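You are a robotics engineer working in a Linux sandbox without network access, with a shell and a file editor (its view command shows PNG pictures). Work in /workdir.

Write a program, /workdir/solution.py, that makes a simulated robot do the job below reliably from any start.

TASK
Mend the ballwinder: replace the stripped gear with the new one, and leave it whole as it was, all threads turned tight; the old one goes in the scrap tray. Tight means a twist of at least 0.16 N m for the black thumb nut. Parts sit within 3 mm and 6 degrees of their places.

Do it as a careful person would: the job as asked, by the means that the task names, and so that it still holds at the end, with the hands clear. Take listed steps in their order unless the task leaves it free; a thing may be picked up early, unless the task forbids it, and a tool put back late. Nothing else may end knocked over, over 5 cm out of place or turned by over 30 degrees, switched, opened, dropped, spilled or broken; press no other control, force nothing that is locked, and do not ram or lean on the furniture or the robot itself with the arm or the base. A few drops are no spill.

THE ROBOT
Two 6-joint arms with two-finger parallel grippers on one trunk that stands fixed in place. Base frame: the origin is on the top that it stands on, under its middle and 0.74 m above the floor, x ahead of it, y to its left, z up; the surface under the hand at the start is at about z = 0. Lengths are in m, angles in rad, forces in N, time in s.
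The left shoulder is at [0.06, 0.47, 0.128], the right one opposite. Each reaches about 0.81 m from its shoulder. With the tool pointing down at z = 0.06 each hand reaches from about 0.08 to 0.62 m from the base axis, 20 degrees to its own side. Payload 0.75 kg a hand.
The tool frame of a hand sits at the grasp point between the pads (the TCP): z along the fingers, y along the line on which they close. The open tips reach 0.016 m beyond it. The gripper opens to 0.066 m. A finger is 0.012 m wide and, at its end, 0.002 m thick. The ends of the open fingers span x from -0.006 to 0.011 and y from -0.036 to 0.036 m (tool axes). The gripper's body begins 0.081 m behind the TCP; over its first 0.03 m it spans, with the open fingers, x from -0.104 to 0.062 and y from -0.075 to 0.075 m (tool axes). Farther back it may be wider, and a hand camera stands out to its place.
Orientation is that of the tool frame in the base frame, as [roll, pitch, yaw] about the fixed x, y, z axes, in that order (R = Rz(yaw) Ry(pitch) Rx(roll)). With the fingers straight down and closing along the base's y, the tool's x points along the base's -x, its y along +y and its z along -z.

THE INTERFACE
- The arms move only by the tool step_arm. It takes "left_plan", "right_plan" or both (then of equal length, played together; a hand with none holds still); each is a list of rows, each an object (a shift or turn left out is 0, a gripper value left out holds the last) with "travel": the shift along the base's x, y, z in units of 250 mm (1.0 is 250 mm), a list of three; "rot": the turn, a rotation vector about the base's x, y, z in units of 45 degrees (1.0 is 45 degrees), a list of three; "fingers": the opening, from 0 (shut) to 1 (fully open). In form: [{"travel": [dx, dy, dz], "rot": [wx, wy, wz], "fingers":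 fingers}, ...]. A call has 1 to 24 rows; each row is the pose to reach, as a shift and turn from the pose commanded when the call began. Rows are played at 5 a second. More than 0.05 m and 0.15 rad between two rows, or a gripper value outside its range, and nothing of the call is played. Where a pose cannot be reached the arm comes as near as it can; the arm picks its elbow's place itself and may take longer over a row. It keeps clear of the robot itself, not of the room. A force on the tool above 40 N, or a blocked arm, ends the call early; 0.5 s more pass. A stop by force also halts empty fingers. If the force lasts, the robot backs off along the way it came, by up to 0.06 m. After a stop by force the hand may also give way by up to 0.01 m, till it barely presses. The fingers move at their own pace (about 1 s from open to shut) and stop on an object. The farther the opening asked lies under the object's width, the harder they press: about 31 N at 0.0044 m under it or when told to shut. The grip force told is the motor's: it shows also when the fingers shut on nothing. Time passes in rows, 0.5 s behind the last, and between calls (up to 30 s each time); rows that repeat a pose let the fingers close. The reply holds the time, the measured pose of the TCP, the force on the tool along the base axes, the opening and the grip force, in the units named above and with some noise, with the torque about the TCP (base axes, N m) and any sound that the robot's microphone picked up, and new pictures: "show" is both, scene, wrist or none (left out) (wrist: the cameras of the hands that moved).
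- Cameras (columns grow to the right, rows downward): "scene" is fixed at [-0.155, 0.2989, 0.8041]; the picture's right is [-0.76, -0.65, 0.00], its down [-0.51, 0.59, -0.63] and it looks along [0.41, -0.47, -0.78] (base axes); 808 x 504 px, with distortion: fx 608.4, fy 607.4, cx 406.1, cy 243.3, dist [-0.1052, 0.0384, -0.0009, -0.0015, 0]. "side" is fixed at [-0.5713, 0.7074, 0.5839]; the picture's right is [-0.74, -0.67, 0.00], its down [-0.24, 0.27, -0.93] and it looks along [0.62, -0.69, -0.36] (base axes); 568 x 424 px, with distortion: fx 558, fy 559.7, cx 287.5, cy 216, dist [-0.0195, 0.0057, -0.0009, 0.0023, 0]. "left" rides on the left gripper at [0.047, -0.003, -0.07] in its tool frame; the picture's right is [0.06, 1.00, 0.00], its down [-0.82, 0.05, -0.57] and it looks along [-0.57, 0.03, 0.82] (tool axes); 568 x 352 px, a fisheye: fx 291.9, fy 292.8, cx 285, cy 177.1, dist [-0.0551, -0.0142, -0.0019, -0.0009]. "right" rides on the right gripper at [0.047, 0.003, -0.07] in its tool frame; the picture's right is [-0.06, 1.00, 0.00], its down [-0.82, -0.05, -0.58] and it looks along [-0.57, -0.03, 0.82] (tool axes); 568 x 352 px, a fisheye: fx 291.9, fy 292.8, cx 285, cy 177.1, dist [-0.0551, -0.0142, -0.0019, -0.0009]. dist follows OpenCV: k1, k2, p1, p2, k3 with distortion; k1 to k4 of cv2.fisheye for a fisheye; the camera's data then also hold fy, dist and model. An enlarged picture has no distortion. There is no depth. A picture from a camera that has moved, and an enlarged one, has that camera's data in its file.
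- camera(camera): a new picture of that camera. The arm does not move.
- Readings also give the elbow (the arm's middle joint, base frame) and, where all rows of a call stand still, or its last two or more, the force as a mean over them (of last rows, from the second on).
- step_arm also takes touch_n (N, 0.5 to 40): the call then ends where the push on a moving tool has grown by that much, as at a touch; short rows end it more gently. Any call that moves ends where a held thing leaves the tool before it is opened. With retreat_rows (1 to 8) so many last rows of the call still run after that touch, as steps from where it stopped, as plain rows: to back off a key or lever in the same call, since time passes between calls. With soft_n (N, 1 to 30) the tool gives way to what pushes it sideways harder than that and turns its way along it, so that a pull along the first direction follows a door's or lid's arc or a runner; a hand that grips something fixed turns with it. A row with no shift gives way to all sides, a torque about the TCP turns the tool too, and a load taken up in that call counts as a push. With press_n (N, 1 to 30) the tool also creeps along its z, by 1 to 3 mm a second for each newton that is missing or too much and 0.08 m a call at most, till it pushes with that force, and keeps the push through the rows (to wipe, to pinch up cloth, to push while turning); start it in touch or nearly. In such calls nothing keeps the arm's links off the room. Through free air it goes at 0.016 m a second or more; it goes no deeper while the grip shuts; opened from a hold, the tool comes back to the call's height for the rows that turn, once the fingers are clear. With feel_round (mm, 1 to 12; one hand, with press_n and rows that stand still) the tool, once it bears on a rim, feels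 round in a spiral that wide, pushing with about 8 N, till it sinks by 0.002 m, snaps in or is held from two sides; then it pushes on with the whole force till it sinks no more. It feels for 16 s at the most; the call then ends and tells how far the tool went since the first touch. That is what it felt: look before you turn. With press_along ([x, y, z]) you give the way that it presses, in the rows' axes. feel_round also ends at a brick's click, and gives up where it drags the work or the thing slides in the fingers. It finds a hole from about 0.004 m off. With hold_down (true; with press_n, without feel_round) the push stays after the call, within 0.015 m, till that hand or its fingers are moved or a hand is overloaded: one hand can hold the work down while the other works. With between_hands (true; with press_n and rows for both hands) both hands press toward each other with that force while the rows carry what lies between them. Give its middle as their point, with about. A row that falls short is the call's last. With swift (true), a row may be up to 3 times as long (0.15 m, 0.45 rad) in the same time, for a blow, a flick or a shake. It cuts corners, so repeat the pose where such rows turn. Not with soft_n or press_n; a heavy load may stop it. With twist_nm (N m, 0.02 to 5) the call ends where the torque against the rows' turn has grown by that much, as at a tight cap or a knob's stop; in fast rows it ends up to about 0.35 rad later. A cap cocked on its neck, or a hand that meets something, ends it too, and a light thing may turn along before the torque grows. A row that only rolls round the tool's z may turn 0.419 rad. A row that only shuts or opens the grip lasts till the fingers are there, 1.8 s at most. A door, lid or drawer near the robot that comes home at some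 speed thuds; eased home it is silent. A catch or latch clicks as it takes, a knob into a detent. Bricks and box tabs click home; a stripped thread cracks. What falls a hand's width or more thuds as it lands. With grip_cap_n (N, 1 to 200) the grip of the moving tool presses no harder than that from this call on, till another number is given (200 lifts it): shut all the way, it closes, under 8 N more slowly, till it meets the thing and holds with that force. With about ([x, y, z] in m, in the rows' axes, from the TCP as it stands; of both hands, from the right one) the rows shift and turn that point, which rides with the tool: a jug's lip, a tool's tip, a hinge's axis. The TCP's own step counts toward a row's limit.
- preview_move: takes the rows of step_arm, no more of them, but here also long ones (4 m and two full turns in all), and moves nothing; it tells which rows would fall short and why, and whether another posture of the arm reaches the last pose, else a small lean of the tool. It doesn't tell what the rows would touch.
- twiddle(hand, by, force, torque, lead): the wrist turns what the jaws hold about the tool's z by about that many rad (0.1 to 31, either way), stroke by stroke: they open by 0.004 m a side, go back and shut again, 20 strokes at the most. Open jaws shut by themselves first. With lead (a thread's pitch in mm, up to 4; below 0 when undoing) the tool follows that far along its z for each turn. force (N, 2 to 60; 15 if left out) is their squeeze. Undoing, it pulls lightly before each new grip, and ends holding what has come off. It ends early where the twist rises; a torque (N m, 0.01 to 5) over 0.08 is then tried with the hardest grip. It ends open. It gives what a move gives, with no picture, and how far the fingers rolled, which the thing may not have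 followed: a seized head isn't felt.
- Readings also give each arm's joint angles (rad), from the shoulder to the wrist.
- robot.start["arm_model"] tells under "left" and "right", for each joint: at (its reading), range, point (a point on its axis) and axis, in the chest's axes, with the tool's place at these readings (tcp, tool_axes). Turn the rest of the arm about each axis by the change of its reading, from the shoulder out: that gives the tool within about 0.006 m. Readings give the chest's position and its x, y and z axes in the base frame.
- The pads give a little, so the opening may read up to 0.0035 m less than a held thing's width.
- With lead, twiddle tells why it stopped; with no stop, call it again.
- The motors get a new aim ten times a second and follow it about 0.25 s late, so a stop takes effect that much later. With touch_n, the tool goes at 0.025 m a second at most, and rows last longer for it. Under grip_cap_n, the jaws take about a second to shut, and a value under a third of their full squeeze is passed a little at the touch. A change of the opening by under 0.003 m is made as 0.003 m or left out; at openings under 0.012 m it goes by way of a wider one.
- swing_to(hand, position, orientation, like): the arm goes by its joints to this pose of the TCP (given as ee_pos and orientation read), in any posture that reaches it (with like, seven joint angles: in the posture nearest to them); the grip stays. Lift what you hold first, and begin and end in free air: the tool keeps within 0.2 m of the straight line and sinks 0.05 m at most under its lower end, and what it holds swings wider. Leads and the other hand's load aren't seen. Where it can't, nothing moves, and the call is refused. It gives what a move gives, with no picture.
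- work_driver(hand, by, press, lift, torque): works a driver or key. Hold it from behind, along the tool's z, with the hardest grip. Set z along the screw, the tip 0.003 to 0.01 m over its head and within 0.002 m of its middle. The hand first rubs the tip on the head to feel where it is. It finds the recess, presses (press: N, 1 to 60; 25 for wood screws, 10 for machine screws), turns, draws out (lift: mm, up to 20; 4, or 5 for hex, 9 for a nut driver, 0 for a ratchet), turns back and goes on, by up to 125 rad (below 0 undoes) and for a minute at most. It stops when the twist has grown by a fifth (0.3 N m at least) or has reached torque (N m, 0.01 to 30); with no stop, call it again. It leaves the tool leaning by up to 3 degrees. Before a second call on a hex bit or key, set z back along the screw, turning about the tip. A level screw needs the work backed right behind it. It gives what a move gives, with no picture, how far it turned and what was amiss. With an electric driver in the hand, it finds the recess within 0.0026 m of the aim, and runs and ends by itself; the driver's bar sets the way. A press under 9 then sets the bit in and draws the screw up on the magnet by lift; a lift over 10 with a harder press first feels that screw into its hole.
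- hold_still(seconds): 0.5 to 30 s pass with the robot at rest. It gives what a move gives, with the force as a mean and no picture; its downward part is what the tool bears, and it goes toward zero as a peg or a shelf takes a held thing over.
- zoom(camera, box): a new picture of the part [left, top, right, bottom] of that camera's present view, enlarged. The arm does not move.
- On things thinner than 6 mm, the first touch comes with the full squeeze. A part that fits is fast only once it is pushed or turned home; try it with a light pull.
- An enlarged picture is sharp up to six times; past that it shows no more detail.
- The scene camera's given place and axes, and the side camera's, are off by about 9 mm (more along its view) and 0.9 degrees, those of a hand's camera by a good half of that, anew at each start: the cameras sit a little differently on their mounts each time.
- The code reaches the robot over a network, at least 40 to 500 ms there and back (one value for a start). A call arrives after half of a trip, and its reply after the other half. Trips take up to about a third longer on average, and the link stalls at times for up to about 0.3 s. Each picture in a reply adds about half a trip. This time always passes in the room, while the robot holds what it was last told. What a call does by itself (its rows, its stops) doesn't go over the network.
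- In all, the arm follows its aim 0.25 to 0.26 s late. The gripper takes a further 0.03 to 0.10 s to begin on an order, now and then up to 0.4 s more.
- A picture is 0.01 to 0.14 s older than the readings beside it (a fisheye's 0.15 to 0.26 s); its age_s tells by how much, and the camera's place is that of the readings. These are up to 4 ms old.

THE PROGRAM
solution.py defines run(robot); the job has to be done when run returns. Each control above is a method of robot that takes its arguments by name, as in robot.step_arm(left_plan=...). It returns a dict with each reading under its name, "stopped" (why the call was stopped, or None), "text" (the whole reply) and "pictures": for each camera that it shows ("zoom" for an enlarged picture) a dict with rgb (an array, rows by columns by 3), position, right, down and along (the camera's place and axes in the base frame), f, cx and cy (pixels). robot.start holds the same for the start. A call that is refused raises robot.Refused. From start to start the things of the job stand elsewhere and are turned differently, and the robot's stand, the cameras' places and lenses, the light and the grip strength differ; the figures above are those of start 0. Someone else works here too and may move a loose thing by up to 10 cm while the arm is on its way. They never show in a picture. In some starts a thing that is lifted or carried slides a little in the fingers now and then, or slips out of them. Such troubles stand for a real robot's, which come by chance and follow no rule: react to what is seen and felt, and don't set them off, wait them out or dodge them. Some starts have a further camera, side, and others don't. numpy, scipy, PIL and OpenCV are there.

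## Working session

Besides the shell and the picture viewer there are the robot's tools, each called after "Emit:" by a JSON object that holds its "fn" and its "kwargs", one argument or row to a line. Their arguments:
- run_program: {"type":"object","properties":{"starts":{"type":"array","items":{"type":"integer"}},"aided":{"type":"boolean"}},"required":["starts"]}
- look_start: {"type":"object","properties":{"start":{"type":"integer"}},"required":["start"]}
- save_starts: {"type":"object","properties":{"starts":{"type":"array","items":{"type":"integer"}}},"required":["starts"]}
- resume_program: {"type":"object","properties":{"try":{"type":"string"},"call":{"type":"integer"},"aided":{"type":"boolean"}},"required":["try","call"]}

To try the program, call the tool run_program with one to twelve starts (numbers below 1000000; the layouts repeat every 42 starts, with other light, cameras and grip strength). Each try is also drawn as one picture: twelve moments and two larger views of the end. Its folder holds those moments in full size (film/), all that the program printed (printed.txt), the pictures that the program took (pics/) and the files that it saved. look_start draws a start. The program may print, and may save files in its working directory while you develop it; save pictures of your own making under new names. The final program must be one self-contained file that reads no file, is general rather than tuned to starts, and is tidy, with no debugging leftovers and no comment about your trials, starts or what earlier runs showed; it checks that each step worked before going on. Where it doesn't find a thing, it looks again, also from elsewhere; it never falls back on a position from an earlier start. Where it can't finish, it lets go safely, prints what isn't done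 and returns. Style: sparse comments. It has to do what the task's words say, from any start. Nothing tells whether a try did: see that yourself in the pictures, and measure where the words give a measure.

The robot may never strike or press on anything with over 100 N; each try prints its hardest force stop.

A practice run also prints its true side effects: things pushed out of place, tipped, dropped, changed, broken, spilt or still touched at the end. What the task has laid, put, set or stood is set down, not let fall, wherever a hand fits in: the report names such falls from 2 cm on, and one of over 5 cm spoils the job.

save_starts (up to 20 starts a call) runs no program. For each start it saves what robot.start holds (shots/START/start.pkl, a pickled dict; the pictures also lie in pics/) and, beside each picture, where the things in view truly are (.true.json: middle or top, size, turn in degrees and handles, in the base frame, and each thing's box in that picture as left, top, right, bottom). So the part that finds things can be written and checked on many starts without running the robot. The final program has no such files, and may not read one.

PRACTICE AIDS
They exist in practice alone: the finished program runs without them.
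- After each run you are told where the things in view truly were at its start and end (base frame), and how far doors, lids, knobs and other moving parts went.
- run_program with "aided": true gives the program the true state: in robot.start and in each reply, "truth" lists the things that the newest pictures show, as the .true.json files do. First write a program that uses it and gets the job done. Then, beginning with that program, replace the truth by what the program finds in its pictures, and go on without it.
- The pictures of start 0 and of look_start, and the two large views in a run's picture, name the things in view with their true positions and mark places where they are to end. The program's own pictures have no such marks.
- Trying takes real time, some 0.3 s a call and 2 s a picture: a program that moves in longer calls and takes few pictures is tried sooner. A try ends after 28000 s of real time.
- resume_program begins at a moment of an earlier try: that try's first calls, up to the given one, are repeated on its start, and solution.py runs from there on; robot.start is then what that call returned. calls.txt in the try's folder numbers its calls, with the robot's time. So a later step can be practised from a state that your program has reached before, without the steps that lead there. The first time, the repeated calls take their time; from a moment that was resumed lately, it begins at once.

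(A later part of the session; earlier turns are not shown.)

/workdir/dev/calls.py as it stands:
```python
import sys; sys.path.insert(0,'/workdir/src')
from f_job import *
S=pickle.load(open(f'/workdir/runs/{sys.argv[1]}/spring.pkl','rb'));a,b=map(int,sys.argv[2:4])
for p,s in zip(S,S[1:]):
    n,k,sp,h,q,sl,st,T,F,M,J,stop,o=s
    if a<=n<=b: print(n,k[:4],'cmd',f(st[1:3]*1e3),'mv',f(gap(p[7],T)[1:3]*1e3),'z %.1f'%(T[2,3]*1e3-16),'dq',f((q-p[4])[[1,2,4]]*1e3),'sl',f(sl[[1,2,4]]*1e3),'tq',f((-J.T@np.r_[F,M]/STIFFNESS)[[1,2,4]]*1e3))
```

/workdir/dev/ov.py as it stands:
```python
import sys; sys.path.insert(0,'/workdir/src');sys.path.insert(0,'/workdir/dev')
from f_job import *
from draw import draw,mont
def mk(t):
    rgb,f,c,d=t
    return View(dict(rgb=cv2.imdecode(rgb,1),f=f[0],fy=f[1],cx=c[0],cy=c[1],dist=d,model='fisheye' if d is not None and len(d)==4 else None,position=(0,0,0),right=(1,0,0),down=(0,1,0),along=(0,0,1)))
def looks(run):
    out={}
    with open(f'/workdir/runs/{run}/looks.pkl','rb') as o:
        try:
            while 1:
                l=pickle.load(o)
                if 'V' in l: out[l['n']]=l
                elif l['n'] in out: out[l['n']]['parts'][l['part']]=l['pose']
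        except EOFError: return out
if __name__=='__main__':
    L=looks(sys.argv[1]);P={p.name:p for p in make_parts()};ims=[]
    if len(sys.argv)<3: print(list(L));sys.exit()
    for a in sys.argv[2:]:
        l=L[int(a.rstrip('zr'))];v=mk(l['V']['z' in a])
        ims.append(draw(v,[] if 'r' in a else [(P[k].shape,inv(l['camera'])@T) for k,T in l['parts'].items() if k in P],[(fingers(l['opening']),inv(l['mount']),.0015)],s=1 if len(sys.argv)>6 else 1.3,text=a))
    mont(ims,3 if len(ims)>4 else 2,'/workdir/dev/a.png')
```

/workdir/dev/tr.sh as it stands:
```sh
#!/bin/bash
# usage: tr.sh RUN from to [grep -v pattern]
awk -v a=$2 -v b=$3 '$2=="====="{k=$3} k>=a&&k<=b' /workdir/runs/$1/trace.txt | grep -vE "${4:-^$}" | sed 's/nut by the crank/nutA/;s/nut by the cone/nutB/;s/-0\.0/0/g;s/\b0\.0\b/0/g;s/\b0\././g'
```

```bash
cd /workdir && python3 dev/ov.py 048_start0 845r 955; sed -n 1,394p src/b_view.py | awk '/^def tones|^TONES|^class Sight/{p=1} p' | head -230
```

```text
TONES = {
    "tone": lambda v: cv2.GaussianBlur(v.rgb, (0, 0), 0.7),
    "log": lambda v: np.log(v.map("tone") + 8),
    "dark": lambda v: -np.log(v.map("tone").max(-1) + 15),
    "red": lambda v: ramp(ratio(v, 0, 1) - ratio(v, 1, 2), 0.45, 0.7),
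    "yellow": lambda v: ramp(ratio(v, 1, 2) - ratio(v, 0, 1), 0.45, 0.75) * ramp(ratio(v, 0, 1), 0.0, 0.1),
    "green": lambda v: ramp(ratio(v, 1, 0), 0.0, 0.2) * ramp(ratio(v, 1, 2), -0.25, -0.1),
    "blue": lambda v: ramp(ratio(v, 2, 0), 0.25, 0.5) * ramp(ratio(v, 2, 1), 0.1, 0.3),
    "warm": warmth,
    "wood": lambda v: v.map("warm") * (1 - v.map("red")) * (1 - v.map("yellow")),
    "plain": lambda v: (1 - v.map("warm")) * (1 - v.map("green")) * (1 - v.map("blue")),
    "pale": lambda v: v.map("plain") * ramp(lightness(v)[..., 1], -0.3, 0.1),
    "dim": lambda v: ramp(lightness(v).max(-1), 0.05, -0.35) * (1 - v.map("green")) * (1 - v.map("blue")),
    "black": lambda v: np.maximum(v.map("dim"), v.map("plain")),  # it may glare
}


# ---------------------------------------------------------------- shapes

class Shape:
    """Convex solids and their edges; sizes are given in mm."""

    def __init__(self, step=1.5):
        self.step = step
        self.points, self.tangents = np.zeros((0, 3)), np.zeros((0, 3))
        self.solids, self.drums = [], []

    def add(self, P, tangent):
        self.points = np.r_[self.points, P * MM]
        self.tangents = np.r_[self.tangents, np.broadcast_to(tangent, P.shape)]
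        return self

    def spread(self, length):
        n = max(int(length / self.step + 0.37), 2)
        return (np.arange(n)[:, None] + 0.5) / n

    def line(self, *corners):
        for a, b in zip(np.array(corners[:-1], float), np.array(corners[1:], float)):
            self.add(a + (b - a) * self.spread(norm(b - a)), (b - a) / norm(b - a))
        return self

    def ring(self, z, r, x=0, y=0):
        t = 2 * np.pi * self.spread(max(2 * np.pi * r, 24 * self.step))
        return self.add(np.c_[x + r * np.cos(t), y + r * np.sin(t), z + 0 * t],
                        np.c_[-np.sin(t), np.cos(t), 0 * t])

    def solid(self, corners):
        corners = np.array(corners, float) * MM
        planes = np.unique(ConvexHull(corners).equations.round(6), axis=0)
        self.solids.append((corners, planes))
        return self

    def box(self, x0, x1, y0, y1, z0, z1):
        loop = [(x0, y0), (x1, y0), (x1, y1), (x0, y1), (x0, y0)]
        for z in (z0, z1):
            self.line(*[(*c, z) for c in loop])
        for c in loop[:4]:
            self.line((*c, z0), (*c, z1))
        return self.solid([(*c, z) for c in loop[:4] for z in (z0, z1)])

    def drum(self, z0, z1, r0, r1=None, x=0, y=0, rims=(0, 1)):
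        ends = (z0, r0), (z1, r1 or r0)
        for i in rims:
            self.ring(*ends[i], x, y)
        t = self.spread(z1 - z0)
        self.drums.append((np.array([x, y]) * MM, (ends[0] + np.subtract(*ends[::-1]) * t) * MM,
                           (ends[1][1] - r0) / (z1 - z0)))
        turn = np.arange(20) * np.pi / 10
        return self.solid([(x + r * np.cos(a), y + r * np.sin(a), z) for z, r in ends for a in turn])

    def edges(self, eye):
        """Edge points and their directions, with the drums' outlines as seen from eye."""
        points, tangents = [self.points], [self.tangents]
        for centre, zr, slope in self.drums:
            d = eye[:2] - centre
            cosine = (zr[0, 1] + slope * (eye[2] - zr[0, 0])) / (norm(d) + 1e-9)
            if abs(cosine) < 0.95:
                for a in np.arctan2(d[1], d[0]) + np.array([-1, 1]) * np.arccos(cosine):
                    u = np.array([np.cos(a), np.sin(a)])
                    points.append(np.c_[centre + zr[:, 1:] * u, zr[:, 0]])
                    tangents.append(np.tile([*slope * u, 1], (len(zr), 1)))
        return np.vstack(points), np.vstack(tangents)

    def hides(self, eye, P, grow):
        hidden = np.zeros(len(P), bool)
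        for _, planes in self.solids:
            start = planes[:, :3] @ eye + planes[:, 3] - grow
            rate = (P - eye) @ planes[:, :3].T + 1e-15
            t = -start / rate
            enter = np.where(rate < 0, t, 0).max(1, initial=0)
            hidden |= enter < np.where(rate > 0, t, 1).min(1, initial=1)
        return hidden


def visible_edges(shape, T, screens):
    """The edges of a shape at T (camera frame) that neither it nor the screens hide."""
    eye = inv(T)[:3, 3]
    P, D = shape.edges(eye)
    seen = ~shape.hides(eye, P, -0.15 * MM)
    P, D = P[seen], D[seen]
    for screen, S, grow in screens:
        S = inv(S)
        seen = ~screen.hides(S[:3, 3], apply(S @ T, P), grow)
        P, D = P[seen], D[seen]
    return P, D


def edge_pixels(view, T, P, D):
    uv = view.project(apply(T, P))
    along = view.project(apply(T, P + 0.2 * MM * D)) - uv
    along /= np.linalg.norm(along, axis=-1, keepdims=True) + 1e-12
    return uv, along[..., ::-1] * (1, -1)


def find_edges(view, uv, normal, reach, least=0.35):
    """Offset along each normal to the best edge within reach, and its weight."""
    steps = np.arange(-reach - 1.5, reach + 1.6, 0.5)
    across = uv[:, None] + steps[:, None] * normal[:, None]
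    side = normal[:, None, ::-1] * (1, -1)
    profile = sum(view.sample("tone", across + k * side) for k in (-1, 0, 1)) / 3
    profile /= 2 * np.sqrt(profile.mean((1, 2), keepdims=True) + 10)
    g = np.linalg.norm(profile[:, 4:] - profile[:, :-4], axis=-1) * view.shows(across[:, 2:-2])
    before, here, after = g[:, :-2], g[:, 1:-1], g[:, 2:]
    offsets = steps[3:-3]
    peaks = np.where((here >= before) & (here > after) & (here > least), here, 0)
    best = (np.sqrt(peaks) * np.exp(-(offsets / reach) ** 2)).argmax(1)
    a, b, c, peak = (m[np.arange(len(uv)), best] for m in (before, here, after, peaks))
    fine = np.clip(0.25 * (a - c) / np.minimum(a - 2 * b + c, -1e-6), -0.25, 0.25)
    return offsets[best] + fine, np.clip(peak / (4 * least), 0, 1)


def firmness(sigma):
    return np.linalg.inv(sigma) if np.ndim(sigma) == 2 else np.diag(np.array(sigma, float) ** -2)


def seek(view, layout, sigma, screens=()):
    """Random search, ever finer, for the place where the shapes' edges meet the picture's."""
    rng = np.random.default_rng(0)
    x = np.zeros(len(sigma))
    items = layout(x)
    nudged = [layout(x + d) for d in np.eye(len(x)) * 1e-5]
    found = []
    for i, (shape, T) in enumerate(items):
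        P, D = visible_edges(shape, T, [*screens, *[(s, S, 0.0) for s, S in items[:i] + items[i + 1:]]])
        uv, normal = edge_pixels(view, T, P, D)
        J = np.stack([view.project(apply(n[i][1], P)) - uv for n in nudged], -1) * 1e5
        seen = view.shows(uv)
        found.append((uv[seen], normal[seen], J[seen]))
    uv, normal, J = (np.concatenate(m) for m in zip(*found))
    if len(uv) < 10:
        return x
    way = np.round(np.arctan2(normal[:, 1], normal[:, 0]) * 8 / np.pi).astype(int) % 8
    share = np.bincount(way)[way] ** -0.7
    used = rng.choice(len(uv), min(len(uv), 300), False, share / share.sum())
    uv, way, J = uv[used], way[used], J[used].reshape(-1, len(x))
    distances, prior, motion = view.edge_distances(), firmness(sigma), J.T @ J / len(uv)
    limit = np.array(distances.shape[:0:-1]) - 1
    spread = np.sqrt(np.trace(np.linalg.solve(prior, motion)))
    best = np.zeros((1, len(x)))
    for stage, scale in enumerate(np.geomspace(max(spread / 2.5, 1.5), 0.5, 7)):
        cover = np.linalg.inv(prior + motion / scale ** 2 if stage else prior / 1.5)
        tries = rng.multivariate_normal(0 * x, cover, 800 if stage else 2500, check_valid="ignore")
        tries = np.r_[best, tries + best[np.arange(len(tries)) % len(best)]]
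        at = np.clip(np.rint(uv + (tries @ J.T).reshape(len(tries), -1, 2)), 0, limit).astype(int)
        cost = np.minimum(distances[way, at[..., 1], at[..., 0]] / (1.5 * scale + 1.5), 1).mean(1)
        cost += 0.002 * ((tries @ prior) * tries).sum(1)
        best = tries[cost.argsort()[:max(60 >> stage, 8)]]
    return best[0]


def fit(views, layout, x, sigma, screens=(), reaches=(4, 3, 2, 2)):
    """Fit x so that the shapes of layout(x) lie on the pictures' edges.

    Gives x, its covariance, and the share of edge points matched in the worst direction.
    """
    x = np.array(x, float)
    prior = firmness(sigma)
    for reach in reaches:
        items = layout(x)
        nudged = [layout(x + d) for d in np.eye(len(x)) * 1e-5]
        rows = [np.zeros((0, len(x) + 4))]
        for i, (shape, T) in enumerate(items):
            others = [(s, S, 0.0) for s, S in items[:i] + items[i + 1:]]
            all_P, all_D = visible_edges(shape, T, [*screens, *others])
            for view in views:
                uv, normal = edge_pixels(view, T, all_P, all_D)
                seen = view.shows(uv)
                if seen.any():
                    P, uv, normal = all_P[seen], uv[seen], normal[seen]
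                    J = [((view.project(apply(n[i][1], P)) - uv) * normal).sum(1) * 1e5 for n in nudged]
                    offset, weight = find_edges(view, uv, normal, reach)
                    rows.append(np.c_[np.transpose(J), offset, weight, normal])
        rows = np.vstack(rows)
        J, offset, weight, normal = rows[:, :-4], rows[:, -4], rows[:, -3], rows[:, -2:]
        step = np.zeros(len(x))
        for scale in np.geomspace(reach, max(reach / 5, 0.5), 6):
            w = 0.25 * weight / (1 + ((offset - J @ step) / scale) ** 2) ** 2
            H = J.T @ (J * w[:, None]) + prior
            step = np.linalg.solve(H, J.T @ (w * offset) - prior @ x)
        x += step
    matched = normal[(weight > 0) & (abs(offset - J @ step) < 1.25)]
    shares = np.linalg.eigvals(np.linalg.solve(normal.T @ normal + np.eye(2), matched.T @ matched))
    return x, np.linalg.inv(H), shares.real.min()


def outline(view, items, size=None, origin=(0, 0)):
    mask = np.zeros(size or view.rgb.shape[:2], np.uint8)
    for shape, T, *_ in items:
        for corners, _ in shape.solids:
            P = apply(T, corners)
            if (P[:, 2] > 0.35 * np.linalg.norm(P, axis=1)).any():
                uv = view.project(P[P[:, 2] > 0]) - origin
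                cv2.fillConvexPoly(mask, cv2.convexHull(np.int32(uv * 16)), 1, shift=4)
    return mask


def grown(mask, pixels):
    return cv2.dilate(mask, cv2.getStructuringElement(cv2.MORPH_ELLIPSE, (2 * pixels + 1,) * 2))


CELL = 4 * MM
GRID = np.moveaxis(np.mgrid[-0.2:0.6:CELL, -0.52:0.52:CELL, 0:1][..., 0], 0, -1)


def cell_of(P):
    return tuple(np.clip(np.rint((P - GRID[0, 0])[..., k] / CELL), 0, GRID.shape[k] - 1).astype(int) for k in (0, 1))


class Sight:
    """Pictures from one place, and the shapes that stand in their way."""
```

View /workdir/dev/a.png

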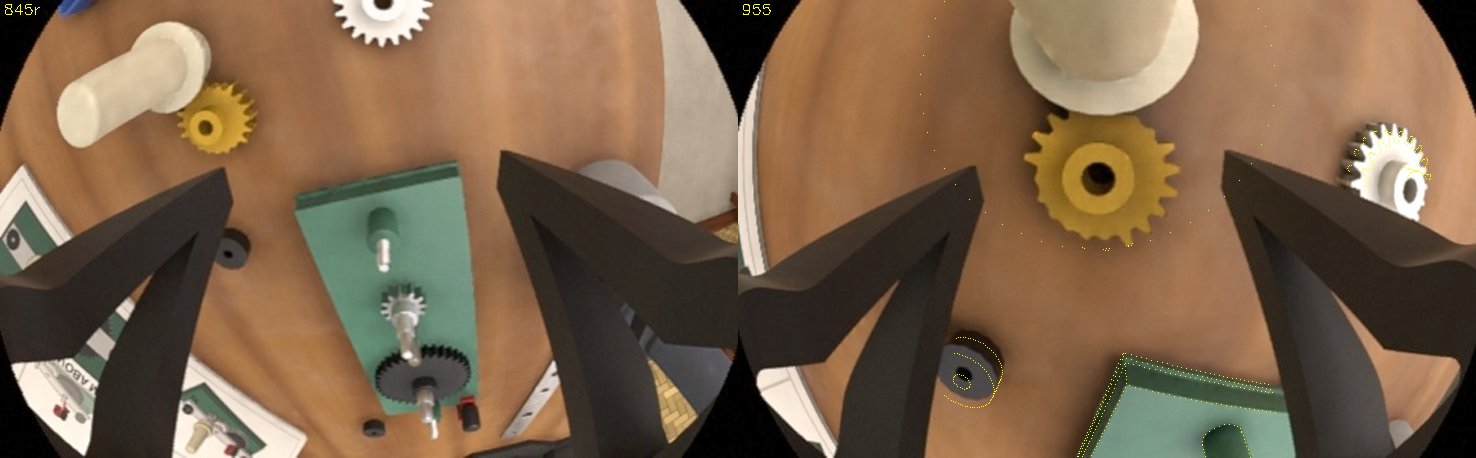

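```bash
cd /workdir && awk '/^class Sight/{p=1} p' src/b_view.py; awk '/^class Part/{p=1} p' src/c_shapes.py
```

```text
class Sight:
    """Pictures from one place, and the shapes that stand in their way."""

    def __init__(self, views, camera, screens=()):
        self.views, self.view, self.camera, self.screens = views, views[0], camera, list(screens)

    def pixels(self, P):
        return self.view.project(apply(inv(self.camera), P))

    def hiding(self, parts):
        return self.screens + [(p.shape, inv(self.camera) @ p.pose, 0.0) for p in parts]

    def open_pixels(self, parts=()):
        return self.view.map("lit") * (1 - grown(outline(self.view, self.hiding(parts)), 2))

    def plan(self, tone):
        """A tone as it lies on the table."""
        return sample(self.view.map(tone) * self.open_pixels(), self.pixels(GRID))

    def share(self, tone, part, T, others=()):
        """How much of the part's outline at T has this tone; a sliver of it counts for little."""
        whole = outline(self.view, [(part.shape, inv(self.camera) @ T)])
        seen = whole * self.open_pixels([p for p in others if p.pose[2, 3] > T[2, 3] + 3 * MM])
        return (seen * self.view.map(tone)).sum() / max(seen.sum() + 30, 0.3 * whole.sum())

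    def spot(self, part, rests, others, near=None, within=1.0):
        """Poses at which the part's outline encloses its colour, best first, with their contrast."""
        known = self.open_pixels(others)
        image = (self.view.map(part.tone) - 0.5 * self.view.map("wood")) * known
        middle = np.mean([apply(T, part.middle) for T in rests], 0) * (0, 0, 1)
        plan = sample(image, self.pixels(GRID + middle))
        scale = part.width / CELL / 3
        blobs = cv2.GaussianBlur(plan, (0, 0), scale) - cv2.GaussianBlur(plan, (0, 0), 2.5 * scale)
        blobs *= cv2.GaussianBlur(np.maximum(plan, 0), (0, 0), scale)
        if near is not None:
            blobs *= np.linalg.norm(GRID[..., :2] - near[:2], axis=-1) < within
        blobs *= blobs == grown(blobs, int(3 * scale))
        found = []
        for cell in np.argsort(-blobs, None)[:min(6, (blobs > 0.02).sum())]:
            seed = GRID.reshape(-1, 3)[cell]
            tries = [pose((seed - apply(T, part.middle)) * (1, 1, 0)) @ T for T in rests]
            tries = sorted((self.slide(part, T, image, known) for T in tries), key=lambda m: -m[0])
            found += [self.slide(part, T, image, known) for _, T in tries[:4]]
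        return sorted(found, key=lambda m: -m[0])

    def slide(self, part, T, image, known):
        uv = self.pixels(apply(T, part.corners))
        low, span = np.int32(uv.min(0)), np.int32(np.ptp(uv, axis=0)) + 2
        rim, reach = int(2 + 0.15 * span.min()), int(0.6 * span.max())
        if span.max() > 600:
            return 0.0, T
        inside = outline(self.view, [(part.shape, inv(self.camera) @ T)], tuple(span[::-1] + 2 * rim), low - rim)
        shift = np.c_[np.eye(2), rim + reach - low]
        crops = [cv2.warpAffine(m, shift, (span + 2 * (rim + reach)).tolist()) for m in (image, known)]
        contrast = 0
        for sign, mask in ((1, inside), (-1, grown(inside, rim) - inside)):
            total, seen = (cv2.matchTemplate(m, np.float32(mask / max(mask.sum(), 1)), cv2.TM_CCORR) for m in crops)
            contrast += sign * total / np.maximum(seen, 0.7)
        _, best, _, at = cv2.minMaxLoc(contrast)
        here, *beside = self.pixels(apply(T, part.middle) + np.eye(3, k=-1) * MM)
        step = np.linalg.lstsq(np.transpose(beside - here), np.subtract(at, reach), rcond=None)[0] * MM
        return best, pose((*step, 0)) @ T

    def match(self, part, T, sigma, others, frame=None):
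        """Refine a pose on the part's edges; sigma is in the axes of frame. Gives the score and the pose."""
        frame = T if frame is None else frame
        to_camera, local, screens = inv(self.camera) @ frame, inv(frame) @ T, self.hiding(others)
        layout = lambda x: [(part.shape, to_camera @ pose(x[:3], x[3:]) @ local)]
        x, _, score = fit(self.views, layout, seek(self.view, layout, sigma, screens), sigma, screens)
        return score, frame @ pose(x[:3], x[3:]) @ local
class Part:
    """A thing whose origin is on its axis at its foot, and which rides on a parent: a hand, the winder or none.

    In mm: home is its seat on the winder (along, up), tips the height of the fingertips on it, entry the height
    over the seat at which it meets its pins, lead how far beyond them it then seems from the hand's camera,
    and handle where it is held when it has fallen over.
    tilts are the ways it can lie on the table, in degrees about x and y, the upright one first.
    """

    def __init__(self, name, tone, shape, width=0, home=(0, 0), tips=0, entry=0, lead=-0.7, handle=(0, 0, 0),
                 tilts=((0, 0),), headings=None):
        self.name, self.tone, self.shape, self.tilts, self.headings = name, tone, shape, tilts, headings
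        self.width, self.tips, self.entry, self.lead = np.array([width, tips, entry, lead]) * MM
        self.home, self.handle = flat(home[0] * MM, 0, home[1] * MM), np.array(handle) * MM
        self.corners = np.vstack([corners for corners, _ in shape.solids])
        self.middle = (self.corners.min(0) + self.corners.max(0)) / 2
        self.dots = np.r_[self.corners[::3], shape.points[::8]]
        self.parent, self.local = None, None
        self.lost = self.fast = False
        self.parked = True

    @property
    def pose(self):
        return self.parent.pose @ self.local if self.parent else self.local

    @property
    def centre(self):
        return apply(self.pose, self.middle)

    @property
    def top(self):
        return apply(self.pose, self.corners)[:, 2].max()

    def place(self, T, parent):
        self.parent, self.local = parent, inv(parent.pose) @ T if parent else T

    def sunk(self, T):
        return apply(T, self.corners)[:, 2].min() < -9 * MM

    def lying(self, T):
        """The pose turned like T in which the part rests on the table at the origin."""
        return pose(-np.r_[apply(T, self.middle)[:2], apply(T, self.corners)[:, 2].min()]) @ T

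    def rests(self, tilt):
        T = self.lying(pose(w=np.r_[tilt, 0] * DEG))
        count = 48 if np.ptp(self.corners[:, 0]) > 0.2 else 24
        return [turn @ T for turn in spins(count if self.headings or tilt[0] % 180 else 1)]


class Winder:
    def __init__(self, belief):
        self.belief, self.block = belief, belief.add([10 * MM, 10 * MM, 2 * DEG])

    @property
    def pose(self):
        x, y, yaw = self.belief.mean[self.block]
        return flat(x, y, 0, yaw)


def base_shape():
    shape = Shape(2).box(-118, 118, -46, 46, 0, 3.2).box(-116.3, 116.3, -44.5, 44.5, 3.2, 16.6)
    for x in (-100, 100):
        shape.drum(17, 39, 7.8, x=x).drum(39, 57, 2.8, x=x, rims=(1,))
    return shape.solid(disc(17, 47, 4, 9)).ring(47, 3, 9)


def train_shape():
    shape = Shape()
    for x, top, r in ((-47, 28, 38), (-47, 63, 4.5), (41, 28, 14), (41, 63, 3.5)):
        shape.solid(disc(17, top, r, x))
    return shape


def gear_shape():
    shape = Shape(1).drum(10, 20, 9, rims=(1,)).ring(0, 4.3).ring(20, 4.3).solid(disc(0, 10, 21))
    for turn in range(0, 360, 18):
        for z in (0, 10):
            shape.line(*[(r * np.cos((turn + a) * DEG), r * np.sin((turn + a) * DEG), z)
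                         for a, r in ((-6.7, 17.5), (-1.9, 22), (1.9, 22), (6.7, 17.5))])
    return shape


def bridge_shape():
    shape = Shape().box(-114, 114, -14, 14, 0, 6)
    for x, r in ((-100, 3.55), (-47, 6.5), (9, 4.65), (41, 5.6), (100, 3.55)):
        shape.ring(6, r, x)
    return shape


def crank_shape():
    shape = Shape(1).drum(0, 20.4, 9.9).drum(20.7, 46.3, 8.3, y=-44)
    for x in (-7, 7):
        shape.line((x, -7, 20.7), (x, -50, 20.7)).line((x, -7, 16), (x, -50, 16))
    return shape.solid([(x, y, z) for x in (-7, 7) for y in (0, -25, -50) for z in (16, 20.7)])


def make_parts():
    cone = Shape().drum(0, 13, 19.2, rims=(0,)).drum(13, 18, 24.2).drum(18, 89, 16.2, 12.7, rims=(1,))
    nut = dict(shape=Shape(1).drum(0, 3.6, 7, rims=(0,)).drum(3.6, 14.6, 12.2).ring(0, 3.25).ring(14.6, 3.25),
               width=23, tips=4.5, entry=12, handle=(0, 0, 9), tilts=[(0, 0), (90, 0), (180, 0)])
    gear = dict(shape=gear_shape(), width=38, home=(9, 18), tips=3, entry=29, handle=(0, 0, 5),
                tilts=[(0, 0), (90, 0), (138, 0), (180, 0)])
    return [Part("base", "green", base_shape(), 92, headings=[0]),
            Part("gear train", "black", train_shape()),
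            Part("tray", "blue", Shape(3).box(-60, 60, -45, 45, 0, 25), 90, headings=[0]),
            Part("cone", "pale", cone, 26, (41, 49), 66, 14, 0.7, (0, 0, 52), [(0, 0), (100, 0)]),
            Part("crank", "red", crank_shape(), 19, (-47, 49), 4, 14, 0, (0, -44, 36),
                 [(22, 0), (0, 90), (0, -90), (-145, 0)], [-90]),
            Part("nut by the crank", "black", home=(-100, 45), **nut),
            Part("nut by the cone", "black", home=(100, 45), **nut),
            Part("bridge", "pale", bridge_shape(), 27, (0, 39), 0.5, 24, headings=[0, 180]),
            Part("stripped gear", "yellow", **gear),
            Part("new gear", "pale", **gear)]
```

```bash
cd /workdir && dev/tr.sh 048_start0 1 5 'sink|shut|hand up|look|nut|wound|drift|bridge|crank' | awk '/DROP/{p=1} p' | cut -c1-170 | head -70
```

```text
80 DROP cone [90.7 50.6 77.8]
81 SETBACK the cone slipped out of the fingers
83 route right [210.0 -380.0 260.0] roll .2 lack 0 z [208.0 260.0]
86 route right [168.3 -99.7 125.0] roll 0 lack 0 z [262.2 125.0]
91 spot cone [231.5 -109.4 -49.0 -19.2 -114.8 -76.9] tilt 101 .72 .40 true-est [-59.9 -53.2 -.7] tilt 100
91 spot cone [230.2 -101.1 -77.8 1.7 -1.5 43.3] tilt 0 .71 .37 true-est [-91.6 -70.4 -25.5] tilt 100
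91 spot cone [229.5 -112.2 -48.1 -29.1 -116.2 -81.6] tilt 102 .72 .35 true-est [-60.4 -57.8 -.8] tilt 100
91 locate cone [-.4 0 -2.9 0 -.3 0] .28 .44 False true-est [60 209.6 -74.1] tilt 100
91 route right [366.7 -143.2 110.8] roll 0 lack 0 z [130.8 130.8]
96 spot cone [72.4 15.3 -1.3 .6 .9 80.1] tilt 100 .83 .29 true-est [-96.1 -101.5 -.1] tilt 100
96 spot cone [74.2 15.7 -1.3 .6 .9 80.1] tilt 100 .83 .28 true-est [-95.7 -103.3 -.1] tilt 100
96 spot cone [6.2 -1.0 -29.3 -27.5 124.8 102.9] tilt 0 .73 .32 true-est [-100.9 -78.1 -25] tilt 100
96 locate cone [0 0 0 0 0 0] .00 .00 False true-est [60 209 -77] tilt 100
96 route right [210.0 -380.0 260.0] roll .2 lack 0 z [111.7 260.0]
99 route right [305.5 -100.3 145.2] roll 0 lack 0 z [263.0 145.2]
104 spot cone [155.8 32.3 -50.7 99.3 -31.5 36.6] tilt 100 .99 .56 true-est [-1.9 -3.3 -.2] tilt 100
104 spot cone [155.9 32.4 -50.7 99.2 -31.6 36.7] tilt 99 .99 .56 true-est [-1.9 -3.3 -.2] tilt 100
104 spot cone [155.9 32.3 -50.7 99.2 -31.6 36.7] tilt 99 .98 .56 true-est [-1.9 -3.3 -.2] tilt 100
104 locate cone [.1 -.1 -16.4 .1 .3 0] .20 .79 False true-est [59.9 208.7 -60.6] tilt 100
104 route right [329.8 -76.4 80.3] roll 0 lack 0 z [142.8 120.3]
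109 spot cone [.3 -.9 .6 .1 -.2 -.2] tilt 100 .94 .45 true-est [-2.9 -3.5 -.8] tilt 100
109 spot cone [.3 -.9 .6 .1 -.2 -.2] tilt 100 .93 .45 true-est [-2.9 -3.5 -.8] tilt 100
109 spot cone [.3 -.9 .6 .1 0 -.1] tilt 100 .91 .45 true-est [-2.9 -3.5 -.8] tilt 100
109 locate cone [0 0 0 0 0 0] .00 .00 False true-est [60 209 -77] tilt 100
109 route right [210.0 -380.0 260.0] roll .2 lack 0 z [116.0 260.0]
111 route left [341.1 -59.9 94.6] roll 1.1 lack 0 z [263.4 114.6]
123 SETBACK there was no room round the cone
126 route left [210.0 380.0 260.0] roll -.2 lack 0 z [112.7 260.0]
129 route right [311.6 -104.1 125.0] roll 0 lack 0 z [261.1 125.0]
134 spot cone [-9.0 4.9 -.9 -.2 0 10.9] tilt 99 .95 .54 true-est [-2 -3.8 -1.1] tilt 100
134 spot cone [-9.0 4.9 -.9 -.2 0 10.9] tilt 99 .95 .54 true-est [-2 -3.8 -1] tilt 100
134 spot cone [63.1 -128.7 .9 1.1 1.1 69.3] tilt 101 1.01 .37 true-est [-102.7 -104.7 -1.5] tilt 100
134 locate cone [0 0 -2.5 0 .1 0] .19 .73 False true-est [54 207.9 -75.5] tilt 100
134 route right [329.3 -70.6 80.1] roll 0 lack 0 z [124.8 120.1]
139 spot cone [-.1 -1.2 .8 0 0 -.1] tilt 99 .95 .41 true-est [-3.2 -3.6 -1.8] tilt 100
139 spot cone [-.1 -1.2 .8 0 0 -.1] tilt 99 .94 .42 true-est [-3.2 -3.6 -1.8] tilt 100
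139 spot cone [35.1 -79.1 .6 .5 -.9 -169.3] tilt 100 .76 .17 true-est [-.8 -2 -1.1] tilt 100
139 locate cone [0 0 0 0 0 0] .00 .00 False true-est [54 208 -78] tilt 100
139 route right [210.0 -380.0 260.0] roll .2 lack 0 z [118.2 260.0]
142 route right [333.5 -105.6 145.2] roll .6 lack 0 z [262.4 145.2]
147 spot cone [-9.1 4.2 1.7 1.9 .5 11.3] tilt 102 1.06 .51 true-est [-2.3 -3.9 -2] tilt 100
147 spot cone [-9.1 4.2 1.7 2.0 .5 11.3] tilt 102 1.04 .52 true-est [-2.3 -3.9 -2] tilt 100
147 spot cone [-9.1 4.1 1.9 2.0 .5 11.3] tilt 102 1.02 .52 true-est [-2.4 -3.9 -2.1] tilt 100
147 locate cone [0 0 0 0 0 0] .00 .00 False true-est [54 208 -78] tilt 100
147 route right [329.4 -70.9 81.1] roll 0 lack 0 z [139.1 121.1]
152 spot cone [-.2 -.3 -1.9 -2.0 -.7 -.6] tilt 99 .93 .41 true-est [-3 -3.4 -1.7] tilt 100
152 spot cone [-.2 -.3 -1.9 -2.0 -.7 -.6] tilt 99 .94 .40 true-est [-3 -3.4 -1.7] tilt 100
152 spot cone [35.4 -77.7 -2.0 -.9 2.1 -169.7] tilt 100 .75 .13 true-est [-.1 -2.2 -1.1] tilt 100
152 locate cone [0 0 0 0 0 0] .00 .00 False true-est [54 208 -78] tilt 100
153 route right [305.0 -97.1 144.9] roll 0 lack 0 z [116.6 144.9]
158 spot cone [-9.4 4.7 -1.1 -.4 0 10.8] tilt 99 .97 .55 true-est [-1.7 -3.4 -1] tilt 100
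158 spot cone [-9.4 4.8 -1.2 -.4 0 10.8] tilt 99 .97 .54 true-est [-1.7 -3.4 -.9] tilt 100
158 spot cone [-9.4 4.7 -1.1 -.4 0 10.8] tilt 99 .97 .54 true-est [-1.7 -3.4 -1] tilt 100
158 locate cone [.1 0 -7.6 0 .2 0] .27 .79 False true-est [54 207.7 -70.4] tilt 100
158 route right [328.9 -70.8 80.0] roll 0 lack 0 z [145.3 120.0]
163 spot cone [-.1 -.9 1.0 .1 0 0] tilt 99 .95 .40 true-est [-2.6 -3.3 -1.9] tilt 100
163 spot cone [-.1 -.9 1.0 .1 0 0] tilt 99 .94 .40 true-est [-2.6 -3.3 -1.9] tilt 100
163 spot cone [35.5 -79.0 .8 .6 -1.1 -169.2] tilt 100 .76 .13 true-est [-.5 -2 -1.1] tilt 100
163 locate cone [0 0 0 0 0 0] .00 .00 False true-est [54 208 -78] tilt 100
163 route right [203.7 -165.6 170.0] roll 0 lack 0 z [117.9 170.0]
168 route right [281.8 -45.5 144.3] roll -1.1 lack 0 z [170.3 144.3]
173 spot cone [-12.4 4.6 2.3 2.4 .7 12.1] tilt 102 .94 .63 true-est [-1.6 -1.1 -2.2] tilt 100
173 spot cone [-12.4 4.6 2.3 2.4 .7 12.1] tilt 102 .94 .63 true-est [-1.6 -1.1 -2.2] tilt 100
173 spot cone [23.2 -70.5 -.3 .3 -.6 -158.4] tilt 100 .86 .28 true-est [2.9 1 -1.1] tilt 100
173 locate cone [0 0 0 0 0 0] .00 .00 False true-est [54 208 -78] tilt 100
173 route right [326.8 -70.3 81.3] roll 0 lack 0 z [142.0 121.3]
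178 spot cone [2.9 -.9 -2.4 -2.6 -.9 -1.4] tilt 99 .95 .42 true-est [-3.2 -3.1 -1.9] tilt 100
178 spot cone [2.9 -.9 -2.4 -2.6 -.9 -1.4] tilt 99 .94 .42 true-est [-3.2 -3.1 -1.9] tilt 100
178 spot cone [38.4 -78.7 -2.6 -1.2 2.8 -170.5] tilt 100 .74 .11 true-est [-.8 -1.8 -1.1] tilt 100
178 locate cone [0 0 0 0 0 0] .00 .00 False true-est [54 208 -78] tilt 100
```

```bash
cd /workdir && dev/tr.sh 048_start0 1 5 'sink|hand up|look|nut|wound|drift|bridge|crank|route' | awk '$1>178 && $1<460' | awk '!($2=="spot" && s[$1]++)' | grep -v 'locate cone.*\[5. 20' | cut -c1-170 | head -60
```

```text
192 spot cone [-11.2 8.7 -.3 0 .1 10.7] tilt 100 1.13 .64 true-est [.7 -2.8 -1.5] tilt 100
197 spot cone [.6 -3.4 .2 -.4 -.1 0] tilt 99 .95 .44 true-est [-2.8 -3.5 -2] tilt 100
215 SETBACK there was no room round the cone
227 spot cone [-24.8 -6.9 -.7 .1 .1 28.9] tilt 99 1.17 .53 true-est [-1.5 -5.1 -1.2] tilt 100
232 spot cone [-.2 -.7 .6 -.2 -.2 -.1] tilt 99 1.01 .48 true-est [-2.3 -4.9 -2] tilt 100
248 SETBACK there was no room round the cone
258 spot cone [-17.6 -12.9 3.5 2.1 2.9 13.0] tilt 103 1.19 .53 true-est [-.4 -.1 -1.8] tilt 100
258 locate cone [0 0 0 0 0 0] .00 .00 False true-est [56 192 -77] tilt 100
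263 spot cone [3.0 -.3 -2.2 -1.0 -1.8 -.9] tilt 100 1.14 .58 true-est [-1.4 -3.1 -1.1] tilt 100
263 locate cone [0 0 0 0 0 0] .00 .00 False true-est [56 192 -77] tilt 100
268 locate cone [.9 -.7 -.9 -.6 -1.1 -.2] .44 .96 True true-est [-2.4 -4.1 -1.2] tilt 100
272 locate cone [.1 -.1 0 0 .1 -.1] .43 .92 True true-est [-2.6 -4.1 -1.1] tilt 100
277 locate cone [.1 0 .5 .2 .3 -.2] .49 .83 True true-est [-2.7 -4.1 -1.3] tilt 100
280 hand round r tip [102.9 201.8 15.4] ax [16.8 -10.1] roll 1.6 F [1.6 2.7 -.7] Tz 03 op 46.0
281 hand shut r tip [102.5 201.0 15.4] ax [16.7 -10.0] roll 1.6 F [1.1 1.9 0] Tz 08 op 27.9
285 locate cone [-1.4 1.3 0 0 -.6 -.4] .45 .70 True true-est [-1.6 -2 -2.4] tilt 100
285 place cone [210.3 -121.5] 59 38
290 locate cone [0 0 0 0 .1 0] .47 .75 True true-est [-1 -1.5 -2.3] tilt 100
306 locate cone [1.6 -1.4 .2 .3 .4 .6] .51 .83 True true-est [-3 -2.7 -.9] tilt 100
312 spot cone [.1 1.1 .4 .8 1.4 1.0] tilt 101 1.41 .49 true-est [-1.1 -3 -.1] tilt 100
312 locate cone [0 0 0 0 0 0] .00 .00 False true-est [152 115 -77] tilt 100
317 spot cone [0 -.4 -2.0 -1.0 -1.7 -.8] tilt 99 1.41 .47 true-est [-1.8 -2.5 .4] tilt 100
317 locate cone [.1 -.1 -17.7 .2 .2 0] .31 .11 False true-est [151.8 114.8 -59.3] tilt 100
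323 locate cone [.2 1.4 1.2 -1.4 -2.4 -.7] .53 .96 True true-est [-1 -2.6 -2.9] tilt 100
328 locate cone [.2 -.3 .2 .4 .7 -.1] .51 .94 True true-est [-1.4 -2.7 -2.4] tilt 100
332 locate cone [1.5 -1.3 .2 1.1 1.8 0] .62 .91 True true-est [-2.5 -4 -1] tilt 100
337 hand round r tip [196.6 123.2 16.5] ax [-33.6 20.1] roll -1.5 F [4.1 3.0 -2.4] Tz .09 op 46.0
338 hand shut r tip [197.2 122.7 16.6] ax [-33.6 19.8] roll -1.5 F [3.7 1.7 .6] Tz .15 op 27.7
342 locate cone [-1.0 .6 -.3 .3 .8 -.1] .57 .87 True true-est [-1.8 -3 -.4] tilt 99
342 place cone [208.0 -144.0] 165 43
347 locate cone [-.3 -.5 -.1 -.5 .6 -.6] .52 .96 True true-est [-1 -1.2 -1.7] tilt 3
363 locate cone [-.3 -3.4 .5 -1.2 .3 0] .60 .94 True true-est [-3.9 .5 -2] tilt 0
365 !! step_arm right hand out of reach, approached as far as the arm can: row 2 (row 2: the arm can't take that pose from this posture; short by .005 m and .035 rad)
365 SETBACK the right arm was stopped on its way
375 spot cone [-.2 1.5 -1.6 .7 -.6 -165.1] tilt 0 1.45 .75 true-est [-2.2 -.4 -.4] tilt 0
375 locate cone [.2 -.1 -17.2 .2 .4 0] .27 .00 False true-est [150.8 73.5 -34.8] tilt 0
380 spot cone [0 1.5 .2 1.2 .2 0] tilt 1 1.42 .68 true-est [-1.1 -1 -.6] tilt 0
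380 locate cone [-.1 0 .4 0 0 0] .20 .48 False true-est [151 74.1 -52.4] tilt 0
401 hand round r tip [100.4 -.5 49.0] ax [-.1 0] roll 0 F [2.0 6.2 -1.0] Tz 01 op 42.7
413 hand shut r tip [100.1 .4 51.8] ax [-.2 0] roll -2.1 F [-.5 -1.0 -1.3] Tz .04 op 23.8
424 hand shut r tip [100.4 .4 49.9] ax [.4 0] roll -2.1 F [1.6 1.2 0] Tz 01 op 24.0
436 hand shut r tip [100.1 -.3 49.4] ax [-.2 .1] roll -2.1 F [.2 1.4 -.4] Tz .03 op 22.4
446 hand shut r tip [100.7 .4 52.2] ax [0 -.2] roll -2.1 F [-.5 -.9 1.2] Tz 01 op 24.2
456 hand shut r tip [100.6 .4 53.7] ax [.1 0] roll -2.1 F [.6 2.2 .8] Tz .01 op 23.1
```

```bash
cd /workdir && dev/tr.sh 048_start8 2 2 'hand up|look' | awk '/DROP/{p=1} p' | awk '!($2=="spot" && s[$1]++)' | cut -c1-150 | head -62
```

```text
285 DROP nutB [100.1 -25.6 81.5]
286 SETBACK the nutB slipped out of the fingers
288 route left [210.0 380.0 260.0] roll -.2 lack 0 z [143.9 260.0]
291 route left [124.6 111.2 125.0] roll 0 lack 0 z [263.1 125.0]
296 spot nutB [0 1.6 -61.2 .5 -.1 -104.8] tilt 0 .84 .92 true-est [-2.2 -0 -1.6] tilt 0
296 locate nutB [.4 -.1 6.3 .1 .3 0] .15 .97 False true-est [-.9 -25.6 -35.6] tilt 0
296 route left [130.4 80.7 87.6] roll 0 lack 0 z [127.6 127.6]
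301 spot nutB [0 .1 .1 .4 -.3 0] tilt 1 .75 .91 true-est [-2.1 -.1 -1.7] tilt 0
301 locate nutB [.9 0 -3.1 0 .8 0] .12 .99 False true-est [-1 -25 -26.2] tilt 0
301 route left [138.8 51.2 120.0] roll -1.8 lack 0 z [126.0 126.0]
306 locate nutB [1.0 -1.3 -.7 .4 -.1 0] .95 .82 True true-est [0 1.4 -1] tilt 0
306 route left [139.8 49.8 83.4] roll -1.8 lack 0 z [123.4 123.4]
311 locate nutB [.1 -.1 .2 -.1 -.1 0] .90 .88 True true-est [-0 1.7 -1.2] tilt 0
315 locate nutB [0 -.1 -.2 -.4 -.2 0] .88 .90 True true-est [-.3 1.8 -1] tilt 0
319 locate nutB [.3 -.2 -.1 -.1 0 0] .87 .94 True true-est [-.2 2.2 -.9] tilt 0
319 hand round l tip [99.0 -27.9 22.9] ax [-19.6 0] roll -1.8 F [1.4 -1.1 2.6] Tz 06 op 42.6
320 hand shut l tip [99.4 -27.1 22.0] ax [-19.8 .1] roll -1.8 F [1.8 -1.8 8.5] Tz 08 op 22.2
324 locate nutB [-.3 0 0 -.4 0 -.9] .89 .97 True true-est [0 1.8 -.3] tilt 2
324 place nutB [208.0 80.0] 105 31
324 route left [207.3 82.4 58.2] roll -.1 lack 0 z [64.3 64.3]
329 locate nutB [-1.9 7.5 -8.0 5.7 1.2 -.6] .37 .58 False true-est [-8.3 87.2 .1] tilt 44
329 locate nutB [6.8 -31.7 35.4 -29.0 -7.5 -4.1] .26 .39 False true-est [26.5 95.2 -42.3] tilt 44
332   sink [2.1 2.7 14.2 .4 0 0] [1.9 6.2 1.4]
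333   sink [2.6 2.1 13.9 0 -.3 .1] [.2 13.4 13.8]
333 SETBACK something is in the way under the nutB
338 locate nutB [-.3 3.2 -1.5 7.0 .1 -3.7] .24 .70 False true-est [-2 89.7 -6.6] tilt 44
338 locate nutB [4.2 1.1 -6.7 37.8 5.3 -9.5] .44 .90 False true-est [3.6 94.5 .1] tilt 44
338 place nutB [208.0 8.0] 120 30
338 route left [206.7 10.2 58.2] roll .2 lack 0 z [50.1 58.2]
343 locate nutB [-4.5 7.2 -6.7 9.8 6.1 .1] .22 .70 False true-est [68.2 95.6 -1.3] tilt 46
343 locate nutB [12.6 -23.0 18.3 -6.5 -3.8 -1.5] .18 .09 False true-est [96.1 111.7 -26.6] tilt 46
344   sink [7.9 -3.3 20.3 -.3 -.4 .7] [2.6 16.5 14.9]
344 SETBACK something is in the way under the nutB
350 locate nutB [-4.0 7.0 -7.0 11.4 6.6 .4] .19 .82 False true-est [76 96.7 -1] tilt 43
350 locate nutB [18.7 -32.4 24.3 -18.5 -8.8 3.4] .34 .21 False true-est [111.5 117.8 -31.9] tilt 43
350 place nutB [48.0 192.0] 90 29
350 route left [48.0 194.5 58.2] roll .1 lack 1 z [98.0 98.0]
355 locate nutB [.2 2.9 -1.2 4.9 -.6 -1.5] .17 .65 False true-est [-35.4 171.8 -9] tilt 45
355 locate nutB [1.7 -6.2 -14.6 40.2 .8 2.7] .30 .95 False true-est [-22.3 173.8 6.2] tilt 45
356   sink [-.5 2.1 13.1 .9 .1 .1] [-.7 5.6 13.5]
356 SETBACK something is in the way under the nutB
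360 locate nutB [-.4 8.3 -6.9 9.2 .4 .1] .24 .77 False true-est [-86.2 189 -1.3] tilt 45
360 locate nutB [.1 -5.2 -13.4 40.1 1.0 .2] .23 .95 False true-est [-69.1 189.5 6.8] tilt 45
360 place nutB [200.0 152.0] 75 26
360 route left [200.6 154.4 58.2] roll -.7 lack 0 z [120.3 120.3]
365 locate nutB [1.9 7.7 -7.5 5.2 -1.7 -.9] .13 .57 False true-est [1.6 191.5 -.4] tilt 45
365 locate nutB [-6.9 -29.5 15.8 -3.0 5.0 10.4] .15 .10 False true-est [37.6 183.2 -23.7] tilt 45
366   sink [-.5 1.7 11.6 .7 .3 .1] [.2 2.2 9.6]
366 SETBACK something is in the way under the nutB
370 locate nutB [1.9 8.2 -7.1 5.3 -1.4 -.4] .24 .71 False true-est [1.7 191.2 -.9] tilt 45
370 locate nutB [-11.1 -32.9 28.6 -6.2 7.1 7.5] .30 .16 False true-est [41.1 178.8 -36.5] tilt 45
370 place nutB [-8.0 240.0] 75 25
370 route left [-7.4 242.4 58.2] roll 0 lack 0 z [50.0 58.2]
375 locate nutB [1.9 7.5 -7.8 5.4 -1.6 -.6] .09 .57 False true-est [-121.5 207.4 -1.5] tilt 44
375 locate nutB [1.2 5.7 -2.3 32.6 -6.9 3.4] .23 .82 False true-est [-116.4 206.1 -5.9] tilt 44
376   sink [.3 1.5 13.8 .2 -.3 -.1] [1.1 -.5 3.6]
377   sink [-.5 .9 12.1 -.3 -.1 0] [1.9 11.2 24.6]
377 SETBACK something is in the way under the nutB
382 locate nutB [1.9 7.8 -7.1 5.3 -1.0 .6] .29 .82 False true-est [-121.5 205.8 -1.1] tilt 45
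382 locate nutB [1.1 -5.9 -12.8 38.5 -10.4 .4] .29 .95 False true-est [-104 203.8 6.1] tilt 45
382 place nutB [80.0 264.0] 90 24
382 route left [80.0 266.5 58.2] roll -.1 lack 0 z [51.2 58.2]
```

```bash
cd /workdir && python3 dev/ov.py 048_start8 324r 329r; python3 dev/calls.py 048_start8 319 334 | cut -c1-70; dev/tr.sh 048_start8 2 2 | awk '$1>=320 && $1<=345' | grep -E 'look|up|!!'
```

```text
320 hook cmd [0.0 0.0] mv [0.1 -1.2] z 21.9 dq [1.7 1.6 -0.3] sl [7.5 
321 hook cmd [-2.6 30.4] mv [3.7 7.6] z 29.4 dq [-9.9 -11.5 40.3] sl [
325 hook cmd [27.4 20.0] mv [21.4 35.0] z 64.4 dq [-331.9 379.2 -583.2
326 hook cmd [8.1 -27.6] mv [6.1 -15.8] z 48.6 dq [6.7 50.7 -57.4] sl 
330 hook cmd [1.0 -30.2] mv [3.9 -31.3] z 17.3 dq [67.7 30.1 -77.2] sl
331 hook cmd [-3.5 6.1] mv [0.2 -0.8] z 16.5 dq [0.0 4.9 -9.5] sl [-4.
332 hook cmd [-4.1 4.6] mv [0.0 0.0] z 16.5 dq [0.0 0.0 0.0] sl [-11.0
333 hook cmd [3.0 -14.2] mv [-0.4 -0.4] z 16.1 dq [-1.1 6.0 -14.5] sl 
334 hook cmd [3.4 -0.0] mv [0.4 -2.2] z 13.9 dq [5.5 0.7 -2.9] sl [7.5
320 hand up l tip [99.4 -27.1 22.0] ax [-19.8 .1] roll -1.8 F [1.8 -1.8 8.5] Tz 08 op 22.2
324 look l [-.3 -.2 -1.3 0 -.1 -.1] [.7 -.4 -.1] .74
329 look l [-1.3 -.4 1.7 -.1 .4 -.1] [.6 .5 -.1] .05 04
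338 look l no winder
343 look l [3.4 -.2 -1.4 0 -.3 .2] [-1.9 -.2 0] .15 03
```

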